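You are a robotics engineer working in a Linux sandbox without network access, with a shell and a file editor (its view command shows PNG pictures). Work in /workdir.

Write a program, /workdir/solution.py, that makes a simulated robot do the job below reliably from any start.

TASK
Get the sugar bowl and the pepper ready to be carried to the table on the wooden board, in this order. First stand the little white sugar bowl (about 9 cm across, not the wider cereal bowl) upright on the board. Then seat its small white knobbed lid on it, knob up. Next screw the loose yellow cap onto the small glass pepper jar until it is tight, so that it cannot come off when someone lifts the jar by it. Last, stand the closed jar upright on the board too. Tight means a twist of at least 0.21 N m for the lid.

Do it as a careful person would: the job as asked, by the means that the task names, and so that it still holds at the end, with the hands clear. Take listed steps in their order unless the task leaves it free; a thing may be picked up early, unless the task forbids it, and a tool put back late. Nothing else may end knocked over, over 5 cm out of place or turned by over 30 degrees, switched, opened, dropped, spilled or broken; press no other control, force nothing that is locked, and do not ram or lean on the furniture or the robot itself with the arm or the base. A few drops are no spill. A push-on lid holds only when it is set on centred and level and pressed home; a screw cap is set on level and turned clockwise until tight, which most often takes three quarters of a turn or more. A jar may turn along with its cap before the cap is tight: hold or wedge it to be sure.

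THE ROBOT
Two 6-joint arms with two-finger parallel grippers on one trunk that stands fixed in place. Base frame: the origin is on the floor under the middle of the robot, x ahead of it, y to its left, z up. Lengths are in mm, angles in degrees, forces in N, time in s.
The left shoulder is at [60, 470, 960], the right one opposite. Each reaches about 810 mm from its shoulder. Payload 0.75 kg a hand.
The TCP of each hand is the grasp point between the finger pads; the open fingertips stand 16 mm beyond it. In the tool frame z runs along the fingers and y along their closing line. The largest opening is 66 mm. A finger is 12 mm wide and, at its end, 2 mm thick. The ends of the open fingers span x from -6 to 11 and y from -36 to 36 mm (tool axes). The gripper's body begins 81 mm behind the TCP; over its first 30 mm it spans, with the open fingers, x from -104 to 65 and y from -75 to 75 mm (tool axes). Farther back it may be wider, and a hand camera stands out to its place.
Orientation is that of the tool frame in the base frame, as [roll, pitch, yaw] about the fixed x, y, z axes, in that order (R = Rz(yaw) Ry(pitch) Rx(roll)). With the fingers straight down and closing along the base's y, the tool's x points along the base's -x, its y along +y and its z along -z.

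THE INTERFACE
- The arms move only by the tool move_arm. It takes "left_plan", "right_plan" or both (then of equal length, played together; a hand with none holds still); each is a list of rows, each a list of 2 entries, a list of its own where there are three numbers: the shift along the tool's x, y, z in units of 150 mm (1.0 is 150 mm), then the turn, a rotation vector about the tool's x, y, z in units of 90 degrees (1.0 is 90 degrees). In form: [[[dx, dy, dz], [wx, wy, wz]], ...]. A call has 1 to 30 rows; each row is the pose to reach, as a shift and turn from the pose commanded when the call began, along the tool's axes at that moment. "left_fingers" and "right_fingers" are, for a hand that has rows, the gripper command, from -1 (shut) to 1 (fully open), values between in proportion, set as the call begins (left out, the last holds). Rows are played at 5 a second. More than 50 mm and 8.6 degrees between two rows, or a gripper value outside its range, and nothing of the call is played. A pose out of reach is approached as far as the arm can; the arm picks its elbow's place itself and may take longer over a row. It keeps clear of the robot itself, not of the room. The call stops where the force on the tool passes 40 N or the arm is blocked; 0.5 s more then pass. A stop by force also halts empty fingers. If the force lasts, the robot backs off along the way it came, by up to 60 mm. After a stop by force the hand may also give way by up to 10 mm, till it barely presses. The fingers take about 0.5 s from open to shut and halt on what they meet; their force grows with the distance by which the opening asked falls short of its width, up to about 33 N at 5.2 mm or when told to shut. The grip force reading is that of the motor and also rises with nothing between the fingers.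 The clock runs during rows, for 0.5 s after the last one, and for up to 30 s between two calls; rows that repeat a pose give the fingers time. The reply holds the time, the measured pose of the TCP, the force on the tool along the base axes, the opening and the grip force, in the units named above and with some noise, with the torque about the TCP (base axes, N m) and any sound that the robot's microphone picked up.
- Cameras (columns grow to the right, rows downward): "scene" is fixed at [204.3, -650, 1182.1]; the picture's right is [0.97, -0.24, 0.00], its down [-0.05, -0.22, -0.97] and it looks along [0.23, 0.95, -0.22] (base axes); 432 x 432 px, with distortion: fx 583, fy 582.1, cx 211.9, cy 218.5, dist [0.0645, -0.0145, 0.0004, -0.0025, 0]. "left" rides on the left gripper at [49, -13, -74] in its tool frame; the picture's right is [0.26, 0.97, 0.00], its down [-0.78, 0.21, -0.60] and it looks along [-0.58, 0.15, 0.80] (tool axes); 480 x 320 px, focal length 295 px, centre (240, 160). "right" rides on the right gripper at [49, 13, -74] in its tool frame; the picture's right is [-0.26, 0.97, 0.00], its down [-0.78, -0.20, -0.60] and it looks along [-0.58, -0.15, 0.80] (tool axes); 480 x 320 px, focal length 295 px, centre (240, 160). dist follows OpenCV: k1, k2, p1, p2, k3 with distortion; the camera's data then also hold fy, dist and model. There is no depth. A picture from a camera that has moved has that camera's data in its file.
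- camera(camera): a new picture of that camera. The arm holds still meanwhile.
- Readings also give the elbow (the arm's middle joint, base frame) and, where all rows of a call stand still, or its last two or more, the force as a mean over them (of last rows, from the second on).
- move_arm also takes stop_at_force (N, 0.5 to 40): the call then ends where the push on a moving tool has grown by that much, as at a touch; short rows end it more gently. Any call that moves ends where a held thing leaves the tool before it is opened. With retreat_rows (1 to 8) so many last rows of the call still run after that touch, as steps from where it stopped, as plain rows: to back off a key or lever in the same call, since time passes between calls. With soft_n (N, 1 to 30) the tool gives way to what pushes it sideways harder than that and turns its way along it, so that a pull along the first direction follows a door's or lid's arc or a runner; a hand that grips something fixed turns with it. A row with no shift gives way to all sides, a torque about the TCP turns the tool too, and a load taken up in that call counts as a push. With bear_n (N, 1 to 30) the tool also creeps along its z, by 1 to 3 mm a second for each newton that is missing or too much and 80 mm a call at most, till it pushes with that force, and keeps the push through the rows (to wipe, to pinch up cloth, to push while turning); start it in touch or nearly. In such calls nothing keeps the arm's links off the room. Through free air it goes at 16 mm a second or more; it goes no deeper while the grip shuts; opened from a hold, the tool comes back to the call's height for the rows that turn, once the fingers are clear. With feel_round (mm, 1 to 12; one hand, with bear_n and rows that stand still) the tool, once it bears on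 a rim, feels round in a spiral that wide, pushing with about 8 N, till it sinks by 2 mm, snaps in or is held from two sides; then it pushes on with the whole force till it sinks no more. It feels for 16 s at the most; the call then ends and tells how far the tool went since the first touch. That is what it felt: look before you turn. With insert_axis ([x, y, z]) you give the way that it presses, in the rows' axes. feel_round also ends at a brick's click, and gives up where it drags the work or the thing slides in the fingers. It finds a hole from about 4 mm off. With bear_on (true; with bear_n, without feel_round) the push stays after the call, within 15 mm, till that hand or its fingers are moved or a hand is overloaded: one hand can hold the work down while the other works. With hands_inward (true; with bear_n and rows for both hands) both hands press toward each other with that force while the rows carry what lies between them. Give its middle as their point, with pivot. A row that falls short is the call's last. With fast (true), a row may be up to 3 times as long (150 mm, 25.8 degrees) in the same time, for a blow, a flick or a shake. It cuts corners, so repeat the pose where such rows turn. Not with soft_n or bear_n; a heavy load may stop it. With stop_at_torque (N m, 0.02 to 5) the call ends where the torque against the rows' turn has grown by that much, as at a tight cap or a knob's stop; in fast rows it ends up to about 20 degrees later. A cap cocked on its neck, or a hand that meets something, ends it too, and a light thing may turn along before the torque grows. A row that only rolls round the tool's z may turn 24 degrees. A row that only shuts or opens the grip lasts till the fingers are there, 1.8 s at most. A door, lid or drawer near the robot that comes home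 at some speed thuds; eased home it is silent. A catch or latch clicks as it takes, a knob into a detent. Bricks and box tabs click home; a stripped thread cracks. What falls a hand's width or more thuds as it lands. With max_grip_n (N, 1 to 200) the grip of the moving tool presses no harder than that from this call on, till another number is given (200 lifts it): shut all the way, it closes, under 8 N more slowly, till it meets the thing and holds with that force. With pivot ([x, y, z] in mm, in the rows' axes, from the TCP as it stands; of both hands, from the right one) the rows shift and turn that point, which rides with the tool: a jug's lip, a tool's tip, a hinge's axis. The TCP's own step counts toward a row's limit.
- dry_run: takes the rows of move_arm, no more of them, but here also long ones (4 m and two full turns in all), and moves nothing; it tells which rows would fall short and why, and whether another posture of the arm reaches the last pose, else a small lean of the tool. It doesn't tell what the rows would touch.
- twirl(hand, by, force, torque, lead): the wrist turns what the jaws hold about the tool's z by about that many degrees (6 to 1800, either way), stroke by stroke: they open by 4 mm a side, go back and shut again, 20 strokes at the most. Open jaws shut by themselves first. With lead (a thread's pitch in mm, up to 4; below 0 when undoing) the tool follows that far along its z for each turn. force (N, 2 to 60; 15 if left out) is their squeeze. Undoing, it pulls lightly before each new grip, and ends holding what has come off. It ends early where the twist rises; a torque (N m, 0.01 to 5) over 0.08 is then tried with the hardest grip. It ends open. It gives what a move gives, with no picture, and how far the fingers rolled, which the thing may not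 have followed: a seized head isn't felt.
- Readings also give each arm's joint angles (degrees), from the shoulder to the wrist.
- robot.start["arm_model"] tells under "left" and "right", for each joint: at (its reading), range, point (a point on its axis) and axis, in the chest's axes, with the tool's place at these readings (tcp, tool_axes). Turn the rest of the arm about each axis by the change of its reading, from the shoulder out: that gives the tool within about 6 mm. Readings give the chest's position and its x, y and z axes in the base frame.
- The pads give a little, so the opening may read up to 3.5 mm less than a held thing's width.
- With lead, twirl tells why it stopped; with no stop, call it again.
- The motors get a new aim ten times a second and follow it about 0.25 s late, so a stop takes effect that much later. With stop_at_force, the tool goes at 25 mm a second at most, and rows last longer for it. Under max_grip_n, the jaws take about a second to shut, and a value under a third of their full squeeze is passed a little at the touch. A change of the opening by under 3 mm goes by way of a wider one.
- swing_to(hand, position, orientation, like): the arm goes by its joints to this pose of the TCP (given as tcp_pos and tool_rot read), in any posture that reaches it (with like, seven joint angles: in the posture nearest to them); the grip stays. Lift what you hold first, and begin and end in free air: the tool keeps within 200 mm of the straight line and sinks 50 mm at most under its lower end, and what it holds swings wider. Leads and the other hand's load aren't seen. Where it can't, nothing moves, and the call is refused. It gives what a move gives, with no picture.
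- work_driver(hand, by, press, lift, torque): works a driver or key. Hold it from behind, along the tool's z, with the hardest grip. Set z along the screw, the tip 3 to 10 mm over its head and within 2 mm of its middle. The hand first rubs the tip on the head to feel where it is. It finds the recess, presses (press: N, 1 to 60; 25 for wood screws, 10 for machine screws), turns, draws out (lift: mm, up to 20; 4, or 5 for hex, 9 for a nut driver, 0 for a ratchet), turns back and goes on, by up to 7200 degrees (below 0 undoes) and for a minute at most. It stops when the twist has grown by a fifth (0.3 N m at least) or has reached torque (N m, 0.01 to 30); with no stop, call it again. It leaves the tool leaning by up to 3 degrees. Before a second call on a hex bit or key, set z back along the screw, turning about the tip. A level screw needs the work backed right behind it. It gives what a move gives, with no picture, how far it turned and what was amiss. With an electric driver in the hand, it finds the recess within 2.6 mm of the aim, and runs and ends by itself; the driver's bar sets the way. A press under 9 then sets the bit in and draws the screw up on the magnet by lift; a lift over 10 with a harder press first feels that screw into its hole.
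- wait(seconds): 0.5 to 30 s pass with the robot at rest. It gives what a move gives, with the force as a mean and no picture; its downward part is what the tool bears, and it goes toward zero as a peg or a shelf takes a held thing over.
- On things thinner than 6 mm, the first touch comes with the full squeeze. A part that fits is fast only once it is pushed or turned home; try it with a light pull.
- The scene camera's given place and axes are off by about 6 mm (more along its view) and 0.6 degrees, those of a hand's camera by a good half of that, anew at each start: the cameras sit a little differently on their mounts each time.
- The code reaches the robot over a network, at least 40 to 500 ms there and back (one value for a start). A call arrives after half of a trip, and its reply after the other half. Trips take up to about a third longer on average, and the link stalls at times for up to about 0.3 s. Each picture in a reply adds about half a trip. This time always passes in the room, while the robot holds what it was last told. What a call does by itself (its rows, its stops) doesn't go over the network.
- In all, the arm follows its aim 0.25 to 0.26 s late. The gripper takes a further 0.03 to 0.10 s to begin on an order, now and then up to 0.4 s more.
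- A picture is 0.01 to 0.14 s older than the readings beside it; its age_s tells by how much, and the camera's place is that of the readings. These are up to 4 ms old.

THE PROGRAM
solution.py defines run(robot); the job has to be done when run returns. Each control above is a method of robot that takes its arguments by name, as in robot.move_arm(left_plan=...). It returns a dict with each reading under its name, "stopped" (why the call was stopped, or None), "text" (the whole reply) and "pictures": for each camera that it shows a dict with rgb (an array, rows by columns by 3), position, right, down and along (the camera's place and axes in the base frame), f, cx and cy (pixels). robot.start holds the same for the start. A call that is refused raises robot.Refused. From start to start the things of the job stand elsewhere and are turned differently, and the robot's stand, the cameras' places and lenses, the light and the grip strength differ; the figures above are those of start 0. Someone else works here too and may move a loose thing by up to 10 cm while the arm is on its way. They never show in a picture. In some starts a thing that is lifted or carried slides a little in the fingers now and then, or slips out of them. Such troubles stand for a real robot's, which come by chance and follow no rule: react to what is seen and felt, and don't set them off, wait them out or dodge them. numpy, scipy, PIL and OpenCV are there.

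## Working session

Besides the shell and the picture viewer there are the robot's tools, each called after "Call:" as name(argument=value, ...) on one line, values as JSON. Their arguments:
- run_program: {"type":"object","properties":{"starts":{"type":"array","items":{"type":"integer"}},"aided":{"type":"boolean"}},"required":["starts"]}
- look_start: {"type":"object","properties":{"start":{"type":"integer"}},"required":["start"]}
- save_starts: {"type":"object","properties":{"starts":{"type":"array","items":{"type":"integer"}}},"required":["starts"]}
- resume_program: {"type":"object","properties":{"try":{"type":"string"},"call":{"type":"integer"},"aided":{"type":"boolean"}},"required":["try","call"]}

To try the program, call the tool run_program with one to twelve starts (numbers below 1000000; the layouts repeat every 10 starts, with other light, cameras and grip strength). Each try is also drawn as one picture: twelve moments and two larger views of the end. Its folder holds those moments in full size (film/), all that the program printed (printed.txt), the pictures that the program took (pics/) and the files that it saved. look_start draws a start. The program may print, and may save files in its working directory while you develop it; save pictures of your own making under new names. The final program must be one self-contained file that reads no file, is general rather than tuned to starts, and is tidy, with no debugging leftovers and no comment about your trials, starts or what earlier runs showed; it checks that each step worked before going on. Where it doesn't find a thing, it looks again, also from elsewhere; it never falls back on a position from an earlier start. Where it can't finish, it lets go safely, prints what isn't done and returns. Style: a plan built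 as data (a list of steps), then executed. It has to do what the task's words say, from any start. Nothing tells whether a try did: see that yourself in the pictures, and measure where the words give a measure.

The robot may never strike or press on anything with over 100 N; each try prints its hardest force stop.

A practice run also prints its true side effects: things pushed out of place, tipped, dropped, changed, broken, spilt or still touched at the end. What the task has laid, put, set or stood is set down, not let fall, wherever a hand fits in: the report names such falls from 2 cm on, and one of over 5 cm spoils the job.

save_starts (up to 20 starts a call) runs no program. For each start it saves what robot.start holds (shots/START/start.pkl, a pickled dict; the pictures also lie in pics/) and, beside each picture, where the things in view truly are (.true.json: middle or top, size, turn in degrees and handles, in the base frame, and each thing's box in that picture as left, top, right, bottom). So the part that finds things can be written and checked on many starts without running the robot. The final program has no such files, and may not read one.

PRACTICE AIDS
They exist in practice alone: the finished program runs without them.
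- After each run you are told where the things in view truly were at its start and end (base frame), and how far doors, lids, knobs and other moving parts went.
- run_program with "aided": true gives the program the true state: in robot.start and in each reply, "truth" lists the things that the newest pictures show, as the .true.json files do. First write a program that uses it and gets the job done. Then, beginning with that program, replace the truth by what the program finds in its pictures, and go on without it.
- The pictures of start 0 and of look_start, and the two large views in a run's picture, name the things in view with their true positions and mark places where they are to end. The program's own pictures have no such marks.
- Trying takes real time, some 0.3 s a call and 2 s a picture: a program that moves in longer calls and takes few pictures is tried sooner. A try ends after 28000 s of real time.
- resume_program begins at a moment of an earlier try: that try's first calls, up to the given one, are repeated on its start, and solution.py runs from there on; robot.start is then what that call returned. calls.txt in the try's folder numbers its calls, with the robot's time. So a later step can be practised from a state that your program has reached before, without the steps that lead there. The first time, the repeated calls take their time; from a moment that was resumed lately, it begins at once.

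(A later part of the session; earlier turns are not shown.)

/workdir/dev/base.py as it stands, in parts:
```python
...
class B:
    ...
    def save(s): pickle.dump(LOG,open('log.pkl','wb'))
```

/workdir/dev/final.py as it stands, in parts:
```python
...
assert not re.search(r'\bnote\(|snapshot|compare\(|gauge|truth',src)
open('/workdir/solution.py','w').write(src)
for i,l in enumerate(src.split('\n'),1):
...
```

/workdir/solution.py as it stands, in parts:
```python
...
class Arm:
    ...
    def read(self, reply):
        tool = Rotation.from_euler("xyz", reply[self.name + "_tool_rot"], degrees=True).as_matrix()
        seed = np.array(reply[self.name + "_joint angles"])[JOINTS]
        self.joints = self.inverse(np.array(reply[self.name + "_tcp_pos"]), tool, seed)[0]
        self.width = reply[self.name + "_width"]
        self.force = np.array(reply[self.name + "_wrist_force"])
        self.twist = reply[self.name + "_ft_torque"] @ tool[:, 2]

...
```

```bash
cd /workdir && for i in 5 6 7 8; do echo "== probe$i"; cat parts/probe$i.py | head -50; done; ls runs/025_start100/pics | tail -20
```

```text
== probe5
def run(robot):
    L, R = Arm(robot, "left"), Arm(robot, "right")
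    p = np.array([280, -400, 1100.]); R.swing(p, R.facing(p))
    D = []
    for dist, tilt in ((620, 35), (400, 10)):
        p = at_height(L.shoulder + dist * direction(-50), 1010); L.swing(p, L.facing(p, tilt))
        c = L.joints + L.trail
        def step(new, tag, rows=1):
            nonlocal c
            o, A = L.forward(c)[:2]; t, T = L.forward(new)[:2]
            r = L.call("move_arm", left_plan=[[list(A.T @ (t - o) / 150), list(turn_vector(A.T @ T) / 90)]] * rows)
            c = new; D.append((tag, dist, c.copy(), L.joints.copy(), r["left_joint angles"], L.force.copy(), r["left_ft_torque"], r["t"]))
        for s in (6, -6):
            o, A = L.forward(c)[:2]
            step(L.inverse(o, A @ turn([0, s, 0]), c)[0], "rot")
            for _ in range(4): step(c, "hold")
        for j, size in ((1, .4), (2, .25), (4, .25), (0, .12)):
            for s in [1] * 9 + [-1] * 13 + [1] * 11:
                step(c + s * size * np.eye(6)[j], f"j{j}")
        L.trail = np.zeros(6)
    _pickle.dump(D, open("id.pkl", "wb"))
== probe6
def run(robot):
    job = Job(robot)
    job.survey()
    for _ in range(3):
        try:
            job.screw_cap(); break
        except Trouble as e:
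            note('TROUBLE', e); print('T', e)
            for h in (job.right, job.left):
                if h.held: h.put_back()
                h.fingers(66); h.park()
            job.survey()
    job.stand_jar()
    job.left.park()
== probe7


def probe(job):
    right, jar = job.right, job.poses[JAR]
    T = job.robot.truth
    def true(): return np.array(T['lid']['centre']) - T['spice jar']['centre'], T['lid']['tilt']
    for off in [(0, 0), (3, 0), (0, 3), (-3, 0), (0, -3), (2, 2)]:
        aim = jar.at(JAR.height + 4) + [*off, 0]
        for i in range(4):
            right.go(*right.holding_at(aim, -30), step=6, within=0.7)
            offset = job.cap_offset()
            note('hover', off, right.load().foot - aim, 'offset', offset, 'true', *true())
            if span(offset, [0, 0]) < 0.9: break
            aim = at_height(right.load().foot - offset, aim[2])
        before = right.load().foot
        right.sink(right.load().foot[2] - jar.foot[2] - THREAD_START + 2)
        job.left.look(); note('SUNK', right.load().foot - before, right.load().foot[2] - jar.foot[2], right.force, 'true', *true())
        right.lift(20, step=4)
== probe8


def probe(job):
    right, left = job.right, job.left
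    T = job.robot.truth
    job.pause(); left.hold_at(job.poses[JAR]); right.gap = right.width
    def true():
        left.look(); return np.array(T['lid']['centre']) - T['spice jar']['centre'], T['lid']['tilt']
    for r in (1.8, 3):
      for a in (0, 90, 180, 270):
        jar = job.follow_jar()
        tcp, tool = right.holding_at(jar.at(JAR.height + 4) + r * direction(a), STROKE / 2)
        right.go(tcp + CAP_LEAD * tool[:, 0], tool, step=6, within=0.7)
        note('OVER', r, a, 'true', *true())
        right.sink(right.load().foot[2] - jar.foot[2] - THREAD_START + 2)
        job.pause()
        note('  SUNK', right.load().foot - jar.foot, right.force, 'true', *true())
        for k in range(2):
          if right.load().foot[2] > jar.foot[2] + THREAD_START + 5:
            right.roll(-40)
            job.pause()
            note('  ROLLED', right.load().foot - jar.foot, right.force, 'true', *true())
        right.lift(20, step=4)
        right.check_load()
257_left.json
257_left.png
260_left.json
260_left.png
264_left.json
264_left.png
269_left.json
269_left.png
282_left.json
282_left.png
284_left.json
284_left.png
286_left.json
286_left.png
288_left.json
288_left.png
290_left.json
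290_left.png
292_left.json
292_left.png
```

```bash
cd /workdir && cat > dev/laststroke.py <<'EOF'
import sys,glob
for d in sorted(glob.glob(f'runs/{sys.argv[1]}_start*')):
    rows=[l.split() for l in open(d+'/calls.txt')]
    t=[float(r[1]) for r in rows]; w=max(i for i,r in enumerate(rows) if r[3]=='wait')
    print(d, ' '.join(f"{rows[i][0]}:{t[i]-t[i-1]:.1f}" for i in range(w+1,w+18)))
EOF
python3 dev/laststroke.py 025
python3 - <<'EOF'
src=open('/tmp/final_025.py').read()
src=src[:src.index('def run(robot):')]
src+='''
class Bare(Arm):
    def __init__(self, robot, name, model):
        self.robot, self.name = robot, name
def run(robot):
    s = robot.start
    def tw(r):
        tool = Rotation.from_euler("xyz", r["right_tool_rot"], degrees=True).as_matrix()
        return round(float(-(r["right_ft_torque"] @ tool[:, 2])), 3)
    print("at the end of the last stroke: width", s["right_width"], "twist", tw(s), "wrist", s["right_joint angles"][-1])
    out = []
    for i in range(16):
        r = robot.move_arm(right_plan=[[[0, 0, 0], [0, 0, -3 / 90]]] * 2)
        out.append((round(r["right_joint angles"][-1] - s["right_joint angles"][-1], 1), tw(r)))
    print("undoing:", out)
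    robot.move_arm(right_plan=[[[0, 0, 0], [0, 0, 0]]] * 5, right_fingers=0.7)
    print("free, clockwise:", [tw(robot.move_arm(right_plan=[[[0, 0, 0], [0, 0, 4 / 90]]] * 2)) for _ in range(3)])
    print("free, back:", [tw(robot.move_arm(right_plan=[[[0, 0, 0], [0, 0, -4 / 90]]] * 2)) for _ in range(3)])
'''
open('/workdir/solution.py','w').write(src)
EOF
```

```text
runs/025_start100 181:1.3 182:1.1 183:1.1 184:1.1 185:1.1 186:1.1 187:1.9 188:1.4 189:2.3 190:1.1 191:1.9 192:2.0 193:1.4 194:1.1 195:1.1 196:1.9 197:1.5
runs/025_start101 187:1.1 188:1.2 189:1.7 190:1.4 191:1.8 192:1.0 193:1.7 194:1.6 195:1.1 196:2.2 197:1.2 198:4.3 199:1.7 200:2.2 201:2.2 202:2.3 203:1.0
runs/025_start102 195:1.0 196:0.9 197:1.8 198:1.4 199:1.8 200:1.0 201:1.7 202:1.4 203:1.2 204:1.7 205:1.2 206:4.4 207:1.8 208:2.1 209:2.2 210:2.6 211:0.9
runs/025_start103 187:1.2 188:1.0 189:1.0 190:1.0 191:1.7 192:1.4 193:2.4 194:1.0 195:1.8 196:2.2 197:1.1 198:1.8 199:1.2 200:4.4 201:1.8 202:2.2 203:2.2
runs/025_start104 207:1.8 208:1.6 209:1.5 210:1.4 211:1.5 212:2.2 213:1.9 214:2.7 215:1.4 216:1.5 217:2.2 218:2.4 219:1.6 220:2.2 221:1.6 222:5.0 223:2.2
runs/025_start105 208:1.6 209:1.3 210:1.3 211:2.1 212:1.7 213:2.6 214:1.3 215:2.1 216:2.5 217:1.5 218:2.2 219:1.5 220:4.7 221:2.2 222:2.4 223:2.6 224:2.8
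runs/025_start106 167:1.2 168:1.0 169:1.0 170:1.8 171:1.4 172:2.2 173:1.0 174:1.8 175:2.0 176:1.2 177:1.0 178:2.2 179:1.2 180:4.4 181:1.7 182:2.2 183:2.3
runs/025_start107 180:1.2 181:0.9 182:1.0 183:1.0 184:1.0 185:1.7 186:1.4 187:2.2 188:0.9 189:1.8 190:2.0 191:1.2 192:1.1 193:1.8 194:1.1 195:4.6 196:1.8
runs/025_start108 175:1.4 176:1.1 177:1.2 178:1.2 179:1.9 180:1.5 181:2.1 182:1.1 183:2.0 184:1.7 185:1.3 186:1.9 187:1.3 188:4.6 189:2.0 190:2.3 191:2.4
runs/025_start109 190:1.1 191:1.2 192:1.9 193:1.5 194:1.9 195:1.1 196:2.0 197:1.8 198:1.3 199:1.9 200:1.3 201:4.6 202:1.9 203:2.3 204:2.5 205:2.7 206:1.4
```

Call:
resume_program(try="025_start100", call=190)

```text
start 100: the program ran to its end; ended at 394 s after 23 calls; force stops 0; side effects: spice jar is still touched; picture: runs/026_start100/film.png
truly, at the start (base frame, mm): sugar bowl middle [494.0, -21.0, 882.0], turned -104.0 degrees; sugar bowl lid middle [349.0, -64.0, 868.0], turned -107.0 degrees; spice jar middle [457.0, -116.0, 900.0], turned -84.0 degrees; lid middle [430.0, -190.0, 859.0], turned 90.0 degrees; wooden board middle [422.0, 305.0, 861.0], turned 90.0 degrees; kitchen scale tare button middle [624.0, 255.0, 869.0], slid to -0.0 (shut 0.0, open 2.0); cereal bowl middle [640.0, 90.0, 884.0], turned -90.0 degrees; spoon middle [600.0, -130.0, 859.0], turned 94.0 degrees; top bench drawer middle [511.0, 129.0, 706.0], slid to 0.0 (shut 0.0, open 400.0)
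truly, at the end (base frame, mm): sugar bowl middle [457.0, 361.0, 904.0], turned -71.0 degrees; chopping board top [422.0, 305.0, 872.0], turned 90.0 degrees; sugar bowl lid middle [458.0, 361.0, 948.0], turned -61.0 degrees; spice jar middle [383.0, -119.0, 900.0], turned -89.0 degrees; lid middle [383.0, -118.0, 945.0], turned -134.0 degrees; spoon middle [600.0, -130.0, 859.0], turned 94.0 degrees; rice cooker heat dial middle [713.0, -130.0, 902.0], turned to 210.0 degrees (shut 210.0, open 0.0); cereal bowl middle [640.0, 90.0, 884.0], turned -90.0 degrees; top bench drawer middle [511.0, 129.0, 706.0], slid to 0.0 (shut 0.0, open 400.0); wooden board middle [422.0, 305.0, 861.0], turned 90.0 degrees; kitchen scale tare button middle [624.0, 255.0, 869.0], slid to -0.0 (shut 0.0, open 2.0)
truly, parts that move: kitchen scale tare button slides from 0 (shut) to 2 (open) mm: -0 at the start, -0 to -0 on the way, -0 at the end; top bench drawer slides from 0 (shut) to 400 (open) mm: 0 at the start, 0 to 0 on the way, 0 at the end; rice cooker heat dial turns from 210 (shut) to 0 (open) degrees: 210 at the start, 210 to 210 on the way, 210 at the end; middle bench drawer slides from 0 (shut) to 400 (open) mm: 0 at the start, 0 to 0 on the way, 0 at the end
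at the end of the last stroke: width 37.9 twist 0.353 wrist -16.6
undoing: [(-0.3, -0.324), (-2.8, -0.445), (-5.9, -0.405), (-9.3, -0.345), (-12.3, -0.287), (-15.7, -0.218), (-18.9, -0.197), (-21.5, -0.148), (-24.9, -0.066), (-28.1, -0.117), (-30.9, -0.129), (-34.2, -0.066), (-37.0, -0.096), (-39.9, -0.066), (-43.1, -0.074), (-46.1, -0.097)]
free, clockwise: [0.086, 0.077, 0.065]
free, back: [-0.045, -0.097, -0.024]
```

Call:
resume_program(try="025_start101", call=192)

```text
start 101: the program ran to its end; ended at 366 s after 23 calls; force stops 0; side effects: spice jar is still touched; picture: runs/027_start101/film.png
truly, at the start (base frame, mm): sugar bowl middle [500.0, -50.0, 882.0], turned 90.0 degrees; chopping board top [435.0, 200.0, 872.0], turned 90.0 degrees; sugar bowl lid middle [348.0, -55.0, 868.0], turned -118.0 degrees; spice jar middle [435.0, -162.0, 900.0], turned -63.0 degrees; lid middle [430.0, -240.0, 859.0], turned 90.0 degrees; wooden board middle [435.0, 200.0, 861.0], turned 90.0 degrees; spoon middle [600.0, -180.0, 859.0], turned 94.0 degrees; cereal bowl middle [640.0, 40.0, 884.0], turned -90.0 degrees; kitchen scale tare button middle [624.0, 205.0, 869.0], slid to -0.0 (shut 0.0, open 2.0); top bench drawer middle [511.0, 79.0, 706.0], slid to 0.0 (shut 0.0, open 400.0)
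truly, at the end (base frame, mm): sugar bowl middle [466.0, 272.0, 904.0], turned 113.0 degrees; chopping board top [435.0, 200.0, 872.0], turned 90.0 degrees; sugar bowl lid middle [466.0, 271.0, 948.0], turned -83.0 degrees; spice jar middle [405.0, -150.0, 900.0], turned -49.0 degrees; lid middle [405.0, -150.0, 945.0], turned -42.0 degrees; spoon middle [600.0, -180.0, 859.0], turned 94.0 degrees; cereal bowl middle [640.0, 40.0, 884.0], turned -90.0 degrees; rice cooker heat dial middle [713.0, -180.0, 902.0], turned to 210.0 degrees (shut 210.0, open 0.0); top bench drawer middle [511.0, 79.0, 706.0], slid to 0.0 (shut 0.0, open 400.0); wooden board middle [435.0, 200.0, 861.0], turned 90.0 degrees; mug middle [650.0, -400.0, 897.0], turned 150.0 degrees; kitchen scale tare button middle [624.0, 205.0, 869.0], slid to -0.0 (shut 0.0, open 2.0); rice cooker middle [843.0, -180.0, 945.0], turned -90.0 degrees; rice cooker lid middle [843.0, -180.0, 1065.0], turned -90.0 degrees
truly, parts that move: kitchen scale tare button slides from 0 (shut) to 2 (open) mm: -0 at the start, -0 to -0 on the way, -0 at the end; top bench drawer slides from 0 (shut) to 400 (open) mm: 0 at the start, 0 to 0 on the way, 0 at the end; rice cooker heat dial turns from 210 (shut) to 0 (open) degrees: 210 at the start, 210 to 210 on the way, 210 at the end; middle bench drawer slides from 0 (shut) to 400 (open) mm: 0 at the start, 0 to 0 on the way, 0 at the end
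at the end of the last stroke: width 38.4 twist 0.389 wrist -34.6
undoing: [(-0.2, -0.22), (-2.3, -0.446), (-5.4, -0.457), (-8.7, -0.34), (-12.0, -0.306), (-15.3, -0.24), (-18.0, -0.215), (-21.6, -0.131), (-24.8, -0.051), (-27.8, -0.111), (-30.6, -0.1), (-33.7, -0.05), (-36.6, -0.08), (-39.6, -0.09), (-43.0, -0.07), (-46.0, -0.06)]
free, clockwise: [0.05, 0.049, 0.058]
free, back: [-0.059, -0.021, -0.022]
```

Call:
resume_program(try="025_start106", call=173)

```text
start 106: the program ran to its end; ended at 353 s after 23 calls; force stops 0; side effects: spice jar is still touched; picture: runs/028_start106/film.png
truly, at the start (base frame, mm): sugar bowl middle [550.0, 50.0, 882.0], turned 90.0 degrees; chopping board top [485.0, 300.0, 872.0], turned 90.0 degrees; sugar bowl lid middle [435.0, 24.0, 868.0], turned 179.0 degrees; spice jar middle [389.0, -119.0, 900.0], turned 72.0 degrees; lid middle [480.0, -140.0, 859.0], turned 90.0 degrees; wooden board middle [485.0, 300.0, 861.0], turned 90.0 degrees; spoon middle [650.0, -80.0, 859.0], turned 94.0 degrees
truly, at the end (base frame, mm): sugar bowl middle [517.0, 357.0, 904.0], turned 116.0 degrees; chopping board top [485.0, 300.0, 872.0], turned 90.0 degrees; sugar bowl lid middle [517.0, 357.0, 948.0], turned -147.0 degrees; spice jar middle [391.0, -120.0, 900.0], turned 73.0 degrees; lid middle [391.0, -120.0, 945.0], turned 165.0 degrees; spoon middle [650.0, -80.0, 859.0], turned 94.0 degrees; mug middle [700.0, -300.0, 897.0], turned 150.0 degrees; cereal bowl middle [690.0, 140.0, 884.0], turned -90.0 degrees; top bench drawer middle [561.0, 179.0, 706.0], slid to 0.0 (shut 0.0, open 400.0); wooden board middle [485.0, 300.0, 861.0], turned 90.0 degrees
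truly, parts that move: rice cooker heat dial turns from 210 (shut) to 0 (open) degrees: 210 at the start, 210 to 210 on the way, 210 at the end; top bench drawer slides from 0 (shut) to 400 (open) mm: 0 at the start, 0 to 0 on the way, 0 at the end; kitchen scale tare button slides from 0 (shut) to 2 (open) mm: -0 at the start, -0 to -0 on the way, -0 at the end; middle bench drawer slides from 0 (shut) to 400 (open) mm: 0 at the start, 0 to 0 on the way, 0 at the end
at the end of the last stroke: width 37.5 twist 0.446 wrist -21.4
undoing: [(-0.3, -0.224), (-2.5, -0.398), (-5.5, -0.347), (-9.2, -0.313), (-12.0, -0.254), (-15.3, -0.187), (-18.4, -0.172), (-21.7, -0.093), (-24.7, -0.084), (-28.0, -0.092), (-30.9, -0.052), (-33.6, -0.09), (-36.8, -0.084), (-39.6, -0.073), (-42.7, -0.093), (-45.6, -0.093)]
free, clockwise: [0.087, 0.075, 0.074]
free, back: [-0.014, -0.004, -0.064]
```

```bash
cd /workdir && cp /tmp/final_025.py solution.py && cmp solution.py runs/025_start100/solution.py && echo restored && cp solution.py dev/final_025.py && python3 - <<'EOF'
from PIL import Image
import glob
ims=[]
for d in sorted(glob.glob('runs/025_start*')):
    p=sorted(glob.glob(d+'/pics/*_left.png'))
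    ims.append(Image.open(p[-4]).convert('RGB').resize((360,240)))
W=Image.new('RGB',(360*4,240*3))
for i,im in enumerate(ims): W.paste(im,(360*(i%4),240*(i//4)))
W.save('dev/ends025.png')
EOF
```

```text
restored
```

View /workdir/dev/ends025.png

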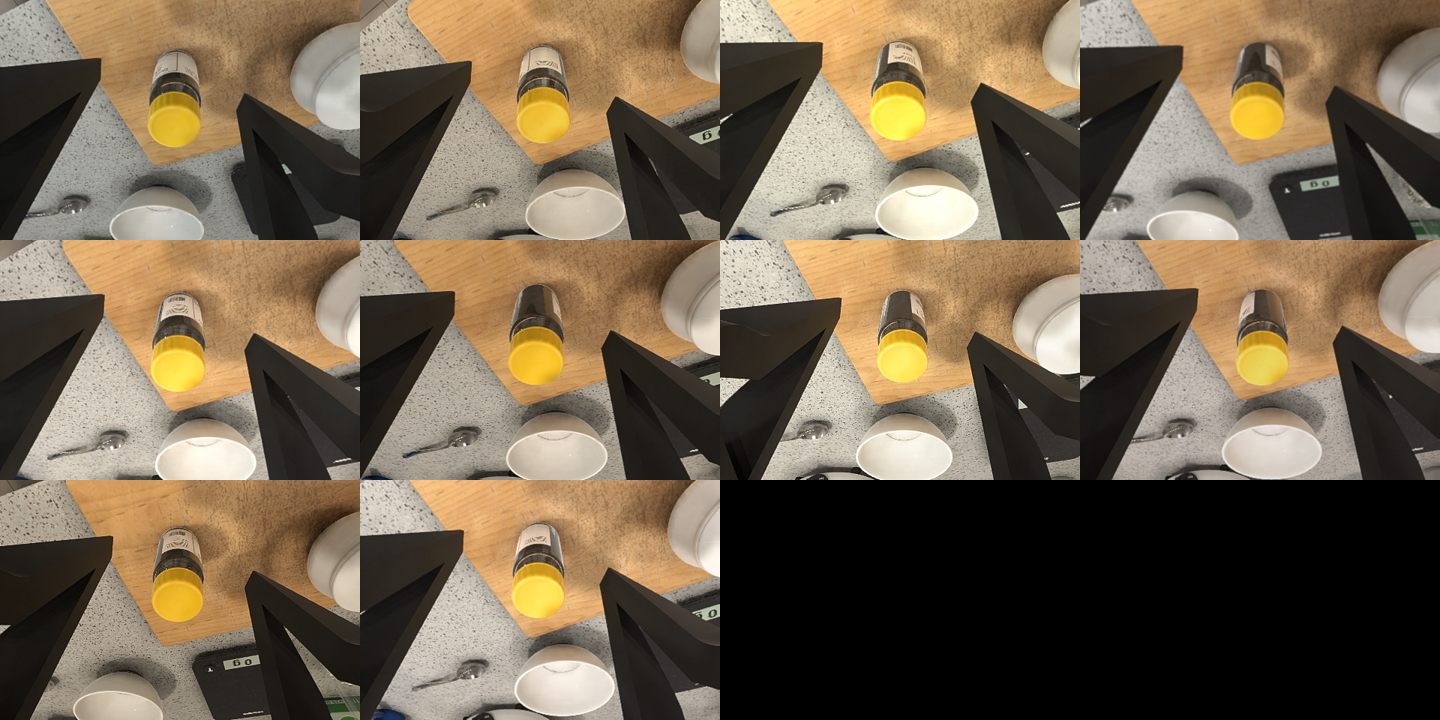

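Call:
run_program(starts=[2310,4471,7702,9153,12864,20935,33186,48217,51748,67329,80452,99125], aided=false)

```text
start 2310: the program ran to its end; ended at 632 s after 316 calls; force stops 0; side effects: none; picture: runs/029_start2310/film.png
truly, at the start (base frame, mm): sugar bowl middle [494.0, -21.0, 882.0], turned -104.0 degrees; chopping board top [422.0, 305.0, 872.0], turned 90.0 degrees; sugar bowl lid middle [349.0, -64.0, 868.0], turned -107.0 degrees; spice jar middle [457.0, -116.0, 900.0], turned -84.0 degrees; wooden board middle [422.0, 305.0, 861.0], turned 90.0 degrees; lid middle [430.0, -190.0, 859.0], turned 90.0 degrees; kitchen scale tare button middle [624.0, 255.0, 869.0], slid to -0.0 (shut 0.0, open 2.0); cereal bowl middle [640.0, 90.0, 884.0], turned -90.0 degrees; spoon middle [600.0, -130.0, 859.0], turned 94.0 degrees; top bench drawer middle [511.0, 129.0, 706.0], slid to 0.0 (shut 0.0, open 400.0)
truly, at the end (base frame, mm): sugar bowl middle [460.0, 362.0, 904.0], turned -67.0 degrees; chopping board top [422.0, 305.0, 872.0], turned 90.0 degrees; sugar bowl lid middle [460.0, 362.0, 948.0], turned -60.0 degrees; spice jar middle [408.0, 199.0, 922.0], turned -67.0 degrees; lid middle [408.0, 199.0, 967.0], turned -157.0 degrees; wooden board middle [422.0, 305.0, 861.0], turned 90.0 degrees; lid middle [650.0, 485.0, 1014.0], turned -90.0 degrees; rice jar middle [650.0, 485.0, 934.0], turned -90.0 degrees; tongs middle [595.0, -564.0, 865.0], turned 90.0 degrees; mug middle [650.0, -350.0, 897.0], turned 150.0 degrees; kitchen scale tare button middle [624.0, 255.0, 869.0], slid to -0.0 (shut 0.0, open 2.0)
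truly, parts that move: kitchen scale tare button slides from 0 (shut) to 2 (open) mm: -0 at the start, -0 to -0 on the way, -0 at the end; top bench drawer slides from 0 (shut) to 400 (open) mm: 0 at the start, 0 to 0 on the way, 0 at the end; rice cooker heat dial turns from 210 (shut) to 0 (open) degrees: 210 at the start, 210 to 210 on the way, 210 at the end
Trouble: the left hand was stopped in row 19 (left hand): the held thing left the tool
Done.

start 4471: the program ran to its end; ended at 1409 s after 585 calls; force stops 0; side effects: spice jar tipped; picture: runs/029_start4471/film.png
truly, at the start (base frame, mm): sugar bowl middle [500.0, -50.0, 882.0], turned 90.0 degrees; chopping board top [435.0, 200.0, 872.0], turned 90.0 degrees; sugar bowl lid middle [348.0, -55.0, 868.0], turned -118.0 degrees; spice jar middle [435.0, -162.0, 900.0], turned -63.0 degrees; lid middle [430.0, -240.0, 859.0], turned 90.0 degrees; wooden board middle [435.0, 200.0, 861.0], turned 90.0 degrees; spoon middle [600.0, -180.0, 859.0], turned 94.0 degrees; mug middle [650.0, -400.0, 897.0], turned 150.0 degrees; rice cooker heat dial middle [713.0, -180.0, 902.0], turned to 210.0 degrees (shut 210.0, open 0.0); cereal bowl middle [640.0, 40.0, 884.0], turned -90.0 degrees; kitchen scale tare button middle [624.0, 205.0, 869.0], slid to -0.0 (shut 0.0, open 2.0); top bench drawer middle [511.0, 79.0, 706.0], slid to 0.0 (shut 0.0, open 400.0)
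truly, at the end (base frame, mm): sugar bowl middle [466.0, 257.0, 904.0], turned 128.0 degrees; chopping board top [435.0, 200.0, 872.0], turned 90.0 degrees; sugar bowl lid middle [466.0, 257.0, 948.0], turned -84.0 degrees; spice jar middle [413.0, 101.0, 894.0], turned -131.0 degrees; wooden board middle [435.0, 200.0, 861.0], turned 90.0 degrees; lid middle [380.0, 130.0, 894.0], turned -131.0 degrees; lid middle [650.0, 435.0, 1014.0], turned -90.0 degrees; rice jar middle [650.0, 435.0, 934.0], turned -90.0 degrees; mug middle [650.0, -400.0, 897.0], turned 150.0 degrees
truly, parts that move: rice cooker heat dial turns from 210 (shut) to 0 (open) degrees: 210 at the start, 210 to 210 on the way, 210 at the end; kitchen scale tare button slides from 0 (shut) to 2 (open) mm: -0 at the start, -0 to -0 on the way, -0 at the end; top bench drawer slides from 0 (shut) to 400 (open) mm: 0 at the start, 0 to 0 on the way, 0 at the end; middle bench drawer slides from 0 (shut) to 400 (open) mm: 0 at the start, 0 to 0 on the way, 0 at the end
Trouble: the sugar bowl isn't where it was
Trouble: the closed pepper jar isn't where it should be
Trouble: the pepper jar wasn't found
Trouble: the pepper jar wasn't found
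Trouble: the yellow cap wasn't found
Trouble: the pepper jar wasn't found
Trouble: the pepper jar wasn't found
Trouble: the pepper jar wasn't found
Not done: screw the cap tight onto the pepper jar; stand the pepper jar on the board

start 7702: the program ran to its end; ended at 467 s after 243 calls; force stops 0; side effects: none; picture: runs/029_start7702/film.png
truly, at the start (base frame, mm): sugar bowl middle [448.0, -17.0, 882.0], turned -91.0 degrees; chopping board top [435.0, 250.0, 872.0], turned 90.0 degrees; sugar bowl lid middle [344.0, -11.0, 868.0], turned 178.0 degrees; spice jar middle [386.0, -121.0, 900.0], turned 119.0 degrees; lid middle [430.0, -190.0, 859.0], turned 90.0 degrees; wooden board middle [435.0, 250.0, 861.0], turned 90.0 degrees; spoon middle [600.0, -130.0, 859.0], turned 94.0 degrees; cereal bowl middle [640.0, 90.0, 884.0], turned -90.0 degrees; rice cooker heat dial middle [713.0, -130.0, 902.0], turned to 210.0 degrees (shut 210.0, open 0.0); mug middle [650.0, -350.0, 897.0], turned 150.0 degrees; kitchen scale tare button middle [624.0, 255.0, 869.0], slid to -0.0 (shut 0.0, open 2.0); top bench drawer middle [511.0, 129.0, 706.0], slid to 0.0 (shut 0.0, open 400.0)
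truly, at the end (base frame, mm): sugar bowl middle [471.0, 316.0, 904.0], turned -58.0 degrees; chopping board top [435.0, 250.0, 872.0], turned 90.0 degrees; sugar bowl lid middle [473.0, 316.0, 948.0], turned -148.0 degrees; spice jar middle [422.0, 150.0, 922.0], turned 136.0 degrees; lid middle [422.0, 150.0, 967.0], turned -158.0 degrees; wooden board middle [435.0, 250.0, 861.0], turned 90.0 degrees; rice jar middle [650.0, 485.0, 934.0], turned -90.0 degrees; tongs middle [595.0, -564.0, 865.0], turned 90.0 degrees; kitchen scale tare button middle [624.0, 255.0, 869.0], slid to -0.0 (shut 0.0, open 2.0); mug middle [650.0, -350.0, 897.0], turned 150.0 degrees
truly, parts that move: rice cooker heat dial turns from 210 (shut) to 0 (open) degrees: 210 at the start, 210 to 210 on the way, 210 at the end; kitchen scale tare button slides from 0 (shut) to 2 (open) mm: -0 at the start, -0 to -0 on the way, -0 at the end; top bench drawer slides from 0 (shut) to 400 (open) mm: 0 at the start, 0 to 0 on the way, 0 at the end
Done.

start 9153: the program ran to its end; ended at 461 s after 255 calls; force stops 0; side effects: none; picture: runs/029_start9153/film.png
truly, at the start (base frame, mm): sugar bowl middle [487.0, -2.0, 882.0], turned -165.0 degrees; chopping board top [408.0, 363.0, 872.0], turned 95.0 degrees; sugar bowl lid middle [339.0, 65.0, 868.0], turned -52.0 degrees; spice jar middle [488.0, -139.0, 900.0], turned 88.0 degrees; lid middle [430.0, -190.0, 859.0], turned 90.0 degrees; wooden board middle [408.0, 363.0, 861.0], turned 95.0 degrees; spoon middle [600.0, -130.0, 859.0], turned 94.0 degrees; kitchen scale tare button middle [624.0, 255.0, 869.0], slid to -0.0 (shut 0.0, open 2.0); cereal bowl middle [640.0, 90.0, 884.0], turned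 -90.0 degrees; top bench drawer middle [511.0, 129.0, 706.0], slid to 0.0 (shut 0.0, open 400.0)
truly, at the end (base frame, mm): sugar bowl middle [441.0, 424.0, 904.0], turned -126.0 degrees; chopping board top [408.0, 363.0, 872.0], turned 95.0 degrees; sugar bowl lid middle [441.0, 425.0, 948.0], turned -4.0 degrees; spice jar middle [397.0, 271.0, 922.0], turned 111.0 degrees; lid middle [397.0, 271.0, 967.0], turned -148.0 degrees; wooden board middle [408.0, 363.0, 861.0], turned 95.0 degrees; lid middle [650.0, 485.0, 1014.0], turned -90.0 degrees; rice jar middle [650.0, 485.0, 934.0], turned -90.0 degrees; tongs middle [596.0, -564.0, 865.0], turned 90.0 degrees; mug middle [650.0, -350.0, 897.0], turned 150.0 degrees; kitchen scale tare button middle [624.0, 255.0, 869.0], slid to -0.0 (shut 0.0, open 2.0)
truly, parts that move: kitchen scale tare button slides from 0 (shut) to 2 (open) mm: -0 at the start, -0 to -0 on the way, -0 at the end; top bench drawer slides from 0 (shut) to 400 (open) mm: 0 at the start, 0 to 0 on the way, 0 at the end; rice cooker heat dial turns from 210 (shut) to 0 (open) degrees: 210 at the start, 210 to 210 on the way, 210 at the end; middle bench drawer slides from 0 (shut) to 400 (open) mm: 0 at the start, 0 to 0 on the way, 0 at the end
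Done.

start 12864: the program ran to its end; ended at 487 s after 236 calls; force stops 0; side effects: none; picture: runs/029_start12864/film.png
truly, at the start (base frame, mm): sugar bowl middle [439.0, 51.0, 882.0], turned 2.0 degrees; chopping board top [435.0, 300.0, 872.0], turned 90.0 degrees; sugar bowl lid middle [331.0, 40.0, 868.0], turned 6.0 degrees; spice jar middle [345.0, -81.0, 900.0], turned 143.0 degrees; wooden board middle [435.0, 300.0, 861.0], turned 90.0 degrees; lid middle [430.0, -140.0, 859.0], turned 90.0 degrees; cereal bowl middle [640.0, 140.0, 884.0], turned -90.0 degrees; spoon middle [600.0, -80.0, 859.0], turned 94.0 degrees; kitchen scale tare button middle [624.0, 305.0, 869.0], slid to -0.0 (shut 0.0, open 2.0); top bench drawer middle [511.0, 179.0, 706.0], slid to 0.0 (shut 0.0, open 400.0)
truly, at the end (base frame, mm): sugar bowl middle [460.0, 360.0, 904.0], turned 40.0 degrees; chopping board top [435.0, 300.0, 872.0], turned 90.0 degrees; sugar bowl lid middle [459.0, 361.0, 948.0], turned 50.0 degrees; spice jar middle [427.0, 211.0, 922.0], turned 169.0 degrees; lid middle [427.0, 211.0, 967.0], turned -107.0 degrees; wooden board middle [435.0, 300.0, 861.0], turned 90.0 degrees; tongs middle [596.0, -514.0, 865.0], turned 90.0 degrees; kitchen scale tare button middle [624.0, 305.0, 869.0], slid to -0.0 (shut 0.0, open 2.0); rice jar middle [650.0, 535.0, 934.0], turned -90.0 degrees; mug middle [650.0, -300.0, 897.0], turned 150.0 degrees
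truly, parts that move: kitchen scale tare button slides from 0 (shut) to 2 (open) mm: -0 at the start, -0 to -0 on the way, -0 at the end; top bench drawer slides from 0 (shut) to 400 (open) mm: 0 at the start, 0 to 0 on the way, 0 at the end; rice cooker heat dial turns from 210 (shut) to 0 (open) degrees: 210 at the start, 210 to 210 on the way, 210 at the end
Done.

start 20935: the program ran to its end; ended at 514 s after 273 calls; force stops 0; side effects: none; picture: runs/029_start20935/film.png
truly, at the start (base frame, mm): sugar bowl middle [500.0, 0.0, 882.0], turned 90.0 degrees; chopping board top [435.0, 250.0, 872.0], turned 90.0 degrees; sugar bowl lid middle [351.0, 3.0, 868.0], turned -175.0 degrees; spice jar middle [343.0, -160.0, 900.0], turned 54.0 degrees; lid middle [430.0, -190.0, 859.0], turned 90.0 degrees; wooden board middle [435.0, 250.0, 861.0], turned 90.0 degrees; spoon middle [600.0, -130.0, 859.0], turned 94.0 degrees; cereal bowl middle [640.0, 90.0, 884.0], turned -90.0 degrees; rice cooker heat dial middle [713.0, -130.0, 902.0], turned to 210.0 degrees (shut 210.0, open 0.0); kitchen scale tare button middle [624.0, 255.0, 869.0], slid to -0.0 (shut 0.0, open 2.0); top bench drawer middle [511.0, 129.0, 706.0], slid to 0.0 (shut 0.0, open 400.0); mug middle [650.0, -350.0, 897.0], turned 150.0 degrees
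truly, at the end (base frame, mm): sugar bowl middle [472.0, 313.0, 904.0], turned 113.0 degrees; chopping board top [435.0, 250.0, 872.0], turned 90.0 degrees; sugar bowl lid middle [472.0, 314.0, 948.0], turned -138.0 degrees; spice jar middle [422.0, 162.0, 922.0], turned 78.0 degrees; lid middle [422.0, 162.0, 967.0], turned 177.0 degrees; wooden board middle [435.0, 250.0, 861.0], turned 90.0 degrees; lid middle [650.0, 485.0, 1014.0], turned -90.0 degrees; rice jar middle [650.0, 485.0, 934.0], turned -90.0 degrees; tongs middle [595.0, -564.0, 865.0], turned 90.0 degrees; kitchen scale tare button middle [624.0, 255.0, 869.0], slid to -0.0 (shut 0.0, open 2.0); mug middle [650.0, -350.0, 897.0], turned 150.0 degrees
truly, parts that move: rice cooker heat dial turns from 210 (shut) to 0 (open) degrees: 210 at the start, 210 to 210 on the way, 210 at the end; kitchen scale tare button slides from 0 (shut) to 2 (open) mm: -0 at the start, -0 to -0 on the way, -0 at the end; top bench drawer slides from 0 (shut) to 400 (open) mm: 0 at the start, 0 to 0 on the way, 0 at the end
Done.

start 33186: the program ran to its end; ended at 518 s after 294 calls; force stops 0; side effects: none; picture: runs/029_start33186/film.png
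truly, at the start (base frame, mm): sugar bowl middle [550.0, 50.0, 882.0], turned 90.0 degrees; chopping board top [485.0, 300.0, 872.0], turned 90.0 degrees; sugar bowl lid middle [435.0, 24.0, 868.0], turned 179.0 degrees; spice jar middle [389.0, -119.0, 900.0], turned 72.0 degrees; lid middle [480.0, -140.0, 859.0], turned 90.0 degrees; wooden board middle [485.0, 300.0, 861.0], turned 90.0 degrees; spoon middle [650.0, -80.0, 859.0], turned 94.0 degrees
truly, at the end (base frame, mm): sugar bowl middle [522.0, 357.0, 904.0], turned 116.0 degrees; chopping board top [485.0, 300.0, 872.0], turned 90.0 degrees; sugar bowl lid middle [522.0, 356.0, 948.0], turned -146.0 degrees; spice jar middle [472.0, 207.0, 922.0], turned 101.0 degrees; lid middle [472.0, 207.0, 967.0], turned 149.0 degrees; wooden board middle [485.0, 300.0, 861.0], turned 90.0 degrees
truly, parts that move: rice cooker heat dial turns from 210 (shut) to 0 (open) degrees: 210 at the start, 210 to 210 on the way, 210 at the end; top bench drawer slides from 0 (shut) to 400 (open) mm: 0 at the start, 0 to 0 on the way, 0 at the end; kitchen scale tare button slides from 0 (shut) to 2 (open) mm: -0 at the start, -0 to -0 on the way, -0 at the end; middle bench drawer slides from 0 (shut) to 400 (open) mm: 0 at the start, 0 to 0 on the way, 0 at the end
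Done.

start 48217: the program ran to its end; ended at 721 s after 314 calls; force stops 0; side effects: none; picture: runs/029_start48217/film.png
truly, at the start (base frame, mm): sugar bowl middle [482.0, 58.0, 882.0], turned 5.0 degrees; chopping board top [435.0, 300.0, 872.0], turned 90.0 degrees; sugar bowl lid middle [351.0, 49.0, 868.0], turned 14.0 degrees; spice jar middle [462.0, -73.0, 900.0], turned 21.0 degrees; lid middle [430.0, -140.0, 859.0], turned 90.0 degrees; wooden board middle [435.0, 300.0, 861.0], turned 90.0 degrees; cereal bowl middle [640.0, 140.0, 884.0], turned -90.0 degrees; spoon middle [600.0, -80.0, 859.0], turned 94.0 degrees; kitchen scale tare button middle [624.0, 305.0, 869.0], slid to -0.0 (shut 0.0, open 2.0); top bench drawer middle [511.0, 179.0, 706.0], slid to 0.0 (shut 0.0, open 400.0)
truly, at the end (base frame, mm): sugar bowl middle [460.0, 358.0, 904.0], turned 38.0 degrees; chopping board top [435.0, 300.0, 872.0], turned 90.0 degrees; sugar bowl lid middle [461.0, 358.0, 948.0], turned 44.0 degrees; spice jar middle [414.0, 190.0, 922.0], turned 36.0 degrees; lid middle [414.0, 190.0, 967.0], turned 171.0 degrees; wooden board middle [435.0, 300.0, 861.0], turned 90.0 degrees; tongs middle [596.0, -514.0, 865.0], turned 90.0 degrees; kitchen scale tare button middle [624.0, 305.0, 869.0], slid to -0.0 (shut 0.0, open 2.0); rice jar middle [650.0, 535.0, 934.0], turned -90.0 degrees; mug middle [650.0, -300.0, 897.0], turned 150.0 degrees
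truly, parts that move: kitchen scale tare button slides from 0 (shut) to 2 (open) mm: -0 at the start, -0 to -0 on the way, -0 at the end; top bench drawer slides from 0 (shut) to 400 (open) mm: 0 at the start, 0 to 0 on the way, 0 at the end; rice cooker heat dial turns from 210 (shut) to 0 (open) degrees: 210 at the start, 210 to 210 on the way, 210 at the end
Trouble: the sugar bowl's lid isn't where it was
Done.

start 51748: the program ran to its end; ended at 683 s after 338 calls; force stops 0; side effects: none; picture: runs/029_start51748/film.png
truly, at the start (base frame, mm): sugar bowl middle [453.0, -2.0, 882.0], turned -26.0 degrees; chopping board top [416.0, 369.0, 872.0], turned -87.0 degrees; sugar bowl lid middle [331.0, -11.0, 868.0], turned 1.0 degrees; spice jar middle [463.0, -118.0, 900.0], turned 137.0 degrees; lid middle [430.0, -190.0, 859.0], turned 90.0 degrees; wooden board middle [416.0, 369.0, 861.0], turned -87.0 degrees; kitchen scale tare button middle [624.0, 255.0, 869.0], slid to -0.0 (shut 0.0, open 2.0); cereal bowl middle [640.0, 90.0, 884.0], turned -90.0 degrees; spoon middle [600.0, -130.0, 859.0], turned 94.0 degrees; top bench drawer middle [511.0, 129.0, 706.0], slid to 0.0 (shut 0.0, open 400.0)
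truly, at the end (base frame, mm): sugar bowl middle [444.0, 436.0, 904.0], turned 14.0 degrees; chopping board top [416.0, 369.0, 872.0], turned -87.0 degrees; sugar bowl lid middle [444.0, 435.0, 948.0], turned 55.0 degrees; spice jar middle [415.0, 268.0, 922.0], turned 165.0 degrees; lid middle [415.0, 268.0, 967.0], turned -144.0 degrees; wooden board middle [416.0, 369.0, 861.0], turned -87.0 degrees; rice jar middle [650.0, 485.0, 934.0], turned -90.0 degrees; tongs middle [595.0, -564.0, 865.0], turned 90.0 degrees; kitchen scale tare button middle [624.0, 255.0, 869.0], slid to -0.0 (shut 0.0, open 2.0); mug middle [650.0, -350.0, 897.0], turned 150.0 degrees
truly, parts that move: kitchen scale tare button slides from 0 (shut) to 2 (open) mm: -0 at the start, -0 to -0 on the way, -0 at the end; top bench drawer slides from 0 (shut) to 400 (open) mm: 0 at the start, 0 to 0 on the way, 0 at the end; rice cooker heat dial turns from 210 (shut) to 0 (open) degrees: 210 at the start, 210 to 210 on the way, 210 at the end; middle bench drawer slides from 0 (shut) to 400 (open) mm: 0 at the start, 0 to 0 on the way, 0 at the end
Trouble: the sugar bowl isn't where it was
Done.

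start 67329: the program ran to its end; ended at 631 s after 321 calls; force stops 0; side effects: none; picture: runs/029_start67329/film.png
truly, at the start (base frame, mm): sugar bowl middle [477.0, -110.0, 882.0], turned 88.0 degrees; chopping board top [435.0, 250.0, 872.0], turned 90.0 degrees; sugar bowl lid middle [362.0, -38.0, 868.0], turned 173.0 degrees; spice jar middle [367.0, -178.0, 900.0], turned -32.0 degrees; lid middle [430.0, -190.0, 859.0], turned 90.0 degrees; wooden board middle [435.0, 250.0, 861.0], turned 90.0 degrees; spoon middle [600.0, -130.0, 859.0], turned 94.0 degrees; cereal bowl middle [640.0, 90.0, 884.0], turned -90.0 degrees; mug middle [650.0, -350.0, 897.0], turned 150.0 degrees; rice cooker heat dial middle [713.0, -130.0, 902.0], turned to 210.0 degrees (shut 210.0, open 0.0); top bench drawer middle [511.0, 129.0, 706.0], slid to 0.0 (shut 0.0, open 400.0); kitchen scale tare button middle [624.0, 255.0, 869.0], slid to -0.0 (shut 0.0, open 2.0)
truly, at the end (base frame, mm): sugar bowl middle [475.0, 318.0, 904.0], turned 125.0 degrees; sugar bowl lid middle [475.0, 318.0, 948.0], turned -152.0 degrees; spice jar middle [426.0, 153.0, 922.0], turned -11.0 degrees; lid middle [426.0, 153.0, 967.0], turned 174.0 degrees; wooden board middle [435.0, 250.0, 861.0], turned 90.0 degrees; lid middle [650.0, 485.0, 1014.0], turned -90.0 degrees; rice jar middle [650.0, 485.0, 934.0], turned -90.0 degrees; tongs middle [595.0, -564.0, 865.0], turned 90.0 degrees; mug middle [650.0, -350.0, 897.0], turned 150.0 degrees; kitchen scale tare button middle [624.0, 255.0, 869.0], slid to -0.0 (shut 0.0, open 2.0)
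truly, parts that move: rice cooker heat dial turns from 210 (shut) to 0 (open) degrees: 210 at the start, 210 to 210 on the way, 210 at the end; top bench drawer slides from 0 (shut) to 400 (open) mm: 0 at the start, 0 to 0 on the way, 0 at the end; kitchen scale tare button slides from 0 (shut) to 2 (open) mm: -0 at the start, -0 to -0 on the way, -0 at the end; toaster cancel button slides from 0 (shut) to 2 (open) mm: -0 at the start, -0 to -0 on the way, -0 at the end
Trouble: the sugar bowl's lid isn't where it was
Done.

start 80452: the program ran to its end; ended at 845 s after 366 calls; force stops 0; side effects: none; picture: runs/029_start80452/film.png
truly, at the start (base frame, mm): sugar bowl middle [448.0, -17.0, 882.0], turned -91.0 degrees; chopping board top [435.0, 250.0, 872.0], turned 90.0 degrees; sugar bowl lid middle [344.0, -11.0, 868.0], turned 178.0 degrees; spice jar middle [386.0, -121.0, 900.0], turned 119.0 degrees; lid middle [430.0, -190.0, 859.0], turned 90.0 degrees; wooden board middle [435.0, 250.0, 861.0], turned 90.0 degrees; spoon middle [600.0, -130.0, 859.0], turned 94.0 degrees; cereal bowl middle [640.0, 90.0, 884.0], turned -90.0 degrees; kitchen scale tare button middle [624.0, 255.0, 869.0], slid to -0.0 (shut 0.0, open 2.0); top bench drawer middle [511.0, 129.0, 706.0], slid to 0.0 (shut 0.0, open 400.0)
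truly, at the end (base frame, mm): sugar bowl middle [469.0, 317.0, 904.0], turned -61.0 degrees; chopping board top [435.0, 250.0, 872.0], turned 90.0 degrees; sugar bowl lid middle [367.0, 44.0, 880.0], turned -171.0 degrees; spice jar middle [386.0, -121.0, 900.0], turned 119.0 degrees; wooden board middle [435.0, 250.0, 861.0], turned 90.0 degrees; lid middle [430.0, -190.0, 859.0], turned 90.0 degrees; rice jar middle [650.0, 485.0, 934.0], turned -90.0 degrees; tongs middle [595.0, -564.0, 865.0], turned 90.0 degrees; mug middle [650.0, -350.0, 897.0], turned 150.0 degrees; kitchen scale tare button middle [624.0, 255.0, 869.0], slid to -0.0 (shut 0.0, open 2.0)
truly, parts that move: kitchen scale tare button slides from 0 (shut) to 2 (open) mm: -0 at the start, -0 to -0 on the way, -0 at the end; top bench drawer slides from 0 (shut) to 400 (open) mm: 0 at the start, 0 to 0 on the way, 0 at the end; rice cooker heat dial turns from 210 (shut) to 0 (open) degrees: 210 at the start, 210 to 210 on the way, 210 at the end
Trouble: the left hand was stopped in row 16 (left hand): the held thing left the tool
Trouble: the sugar bowl's lid wasn't found
Trouble: the sugar bowl's lid wasn't found
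Trouble: the sugar bowl's lid wasn't found
Trouble: the sugar bowl's lid wasn't found
Trouble: the sugar bowl's lid wasn't found
Trouble: the sugar bowl's lid wasn't found
Trouble: the sugar bowl's lid wasn't found
Not done: seat the lid on the sugar bowl; screw the cap tight onto the pepper jar; stand the pepper jar on the board

start 99125: the program ran to its end; ended at 539 s after 279 calls; force stops 0; side effects: none; picture: runs/029_start99125/film.png
truly, at the start (base frame, mm): sugar bowl middle [500.0, 0.0, 882.0], turned 90.0 degrees; chopping board top [435.0, 250.0, 872.0], turned 90.0 degrees; sugar bowl lid middle [351.0, 3.0, 868.0], turned -175.0 degrees; spice jar middle [343.0, -160.0, 900.0], turned 54.0 degrees; wooden board middle [435.0, 250.0, 861.0], turned 90.0 degrees; lid middle [430.0, -190.0, 859.0], turned 90.0 degrees; kitchen scale tare button middle [624.0, 255.0, 869.0], slid to -0.0 (shut 0.0, open 2.0); cereal bowl middle [640.0, 90.0, 884.0], turned -90.0 degrees; top bench drawer middle [511.0, 129.0, 706.0], slid to 0.0 (shut 0.0, open 400.0); spoon middle [600.0, -130.0, 859.0], turned 94.0 degrees
truly, at the end (base frame, mm): sugar bowl middle [471.0, 312.0, 904.0], turned 125.0 degrees; chopping board top [435.0, 250.0, 872.0], turned 90.0 degrees; sugar bowl lid middle [471.0, 313.0, 948.0], turned -138.0 degrees; spice jar middle [423.0, 163.0, 922.0], turned 75.0 degrees; lid middle [423.0, 163.0, 967.0], turned 172.0 degrees; wooden board middle [435.0, 250.0, 861.0], turned 90.0 degrees; rice jar middle [650.0, 485.0, 934.0], turned -90.0 degrees; tongs middle [595.0, -564.0, 865.0], turned 90.0 degrees; kitchen scale tare button middle [624.0, 255.0, 869.0], slid to -0.0 (shut 0.0, open 2.0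); mug middle [650.0, -350.0, 897.0], turned 150.0 degrees
truly, parts that move: kitchen scale tare button slides from 0 (shut) to 2 (open) mm: -0 at the start, -0 to -0 on the way, -0 at the end; top bench drawer slides from 0 (shut) to 400 (open) mm: 0 at the start, 0 to 0 on the way, 0 at the end; rice cooker heat dial turns from 210 (shut) to 0 (open) degrees: 210 at the start, 210 to 210 on the way, 210 at the end
Trouble: the sugar bowl isn't where it was
Done.
```

```bash
cd /workdir && cmp solution.py dev/final_025.py; d=runs/029_start4471; awk '{printf "%s:%s:%s ", $1,$2,substr($4,1,4)}' $d/calls.txt | tr ' ' '\n' | sed -n 235,310p | tr '\n' ' '; echo; ls $d/pics | grep png | tr '\n' ' ' | cut -c1-1800
```

```text
235:536.6:move 236:537.0:came 237:539.2:wait 238:540.9:move 239:542.2:move 240:543.6:move 241:545.0:move 242:547.6:move 243:549.6:wait 244:551.5:move 245:551.8:came 246:554.0:wait 247:555.3:move 248:556.6:move 249:558.0:move 250:559.3:move 251:562.1:move 252:564.0:wait 253:565.9:move 254:567.6:move 255:568.0:came 256:570.2:wait 257:571.8:move 258:573.4:move 259:574.7:move 260:576.1:move 261:577.4:move 262:578.8:move 263:581.3:move 264:583.3:wait 265:586.5:move 266:588.4:wait 267:589.8:move 268:592.0:move 269:593.7:move 270:598.5:move 271:601.6:move 272:606.3:move 273:608.2:wait 274:610.0:move 275:611.5:move 276:613.8:move 277:615.5:move 278:620.4:move 279:623.4:move 280:628.1:move 281:630.1:wait 282:631.7:move 283:633.3:move 284:635.4:move 285:637.2:move 286:639.7:move 287:641.1:move 288:643.2:move 289:645.5:move 290:647.1:move 291:649.6:move 292:651.3:move 293:655.9:move 294:658.1:move 295:660.7:move 296:663.2:move 297:666.0:swin 298:667.4:move 299:667.8:came 300:673.8:move 301:674.2:came 302:678.0:move 303:678.4:came 304:680.2:move 305:682.6:swin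 306:685.1:move 307:686.6:move 308:687.9:move 309:688.3:came 310:690.0:move 
000_left.png 000_right.png 000_scene.png 004_right.png 006_right.png 009_right.png 012_right.png 015_right.png 017_right.png 020_right.png 024_left.png 026_left.png 029_left.png 031_left.png 034_left.png 036_left.png 039_left.png 042_left.png 049_left.png 056_right.png 058_right.png 061_right.png 064_right.png 067_right.png 069_right.png 072_right.png 075_left.png 078_left.png 080_left.png 082_left.png 085_left.png 087_left.png 089_left.png 092_left.png 098_right.png 102_right.png 108_right.png 112_right.png 130_right.png 132_right.png 134_right.png 143_left.png 147_left.png 159_left.png 162_left.png 167_left.png 178_left.png 180_left.png 182_left.png 187_left.png 190_left.png 195_left.png 200_left.png 203_left.png 206_left.png 214_left.png 216_left.png 218_left.png 225_left.png 228_left.png 231_left.png 234_left.png 238_left.png 250_right.png 253_right.png 255_right.png 260_right.png 263_right.png 270_right.png 273_right.png 282_right.png 293_right.png 340_left.png 342_left.png 344_left.png 350_left.png 354_left.png 360_left.png 363_left.png 367_left.png 372_left.png 382_left.png 385_left.png 387_left.png 391_left.png 393_left.png 395_left.png 397_left.png 399_left.png 401_left.png 404_right.png 406_right.png 408_right.png 411_right.png 413_right.png 415_right.png 417_right.png 420_left.png 422_left.png 424_left.png 426_left.png 428_left.png 430_left.png 433_left.png 435_left.png 438_left.png 440_left.png 443_left.png 446_right.png 448_right.png 450_right.png 452_right.png 454_right.png 456_right.png 458_right.png 461_left.png 463_left.png 465_left.png 468_left.png 470_left.png 472_left.png 474_left.png 476_left.png 480_left.png 482_left.png 484_left.png 487_right.png 489_right.png 491_right.png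 493_right.png 495_right.png 497_right.png 499_right.png 502_left.png 505_l
```

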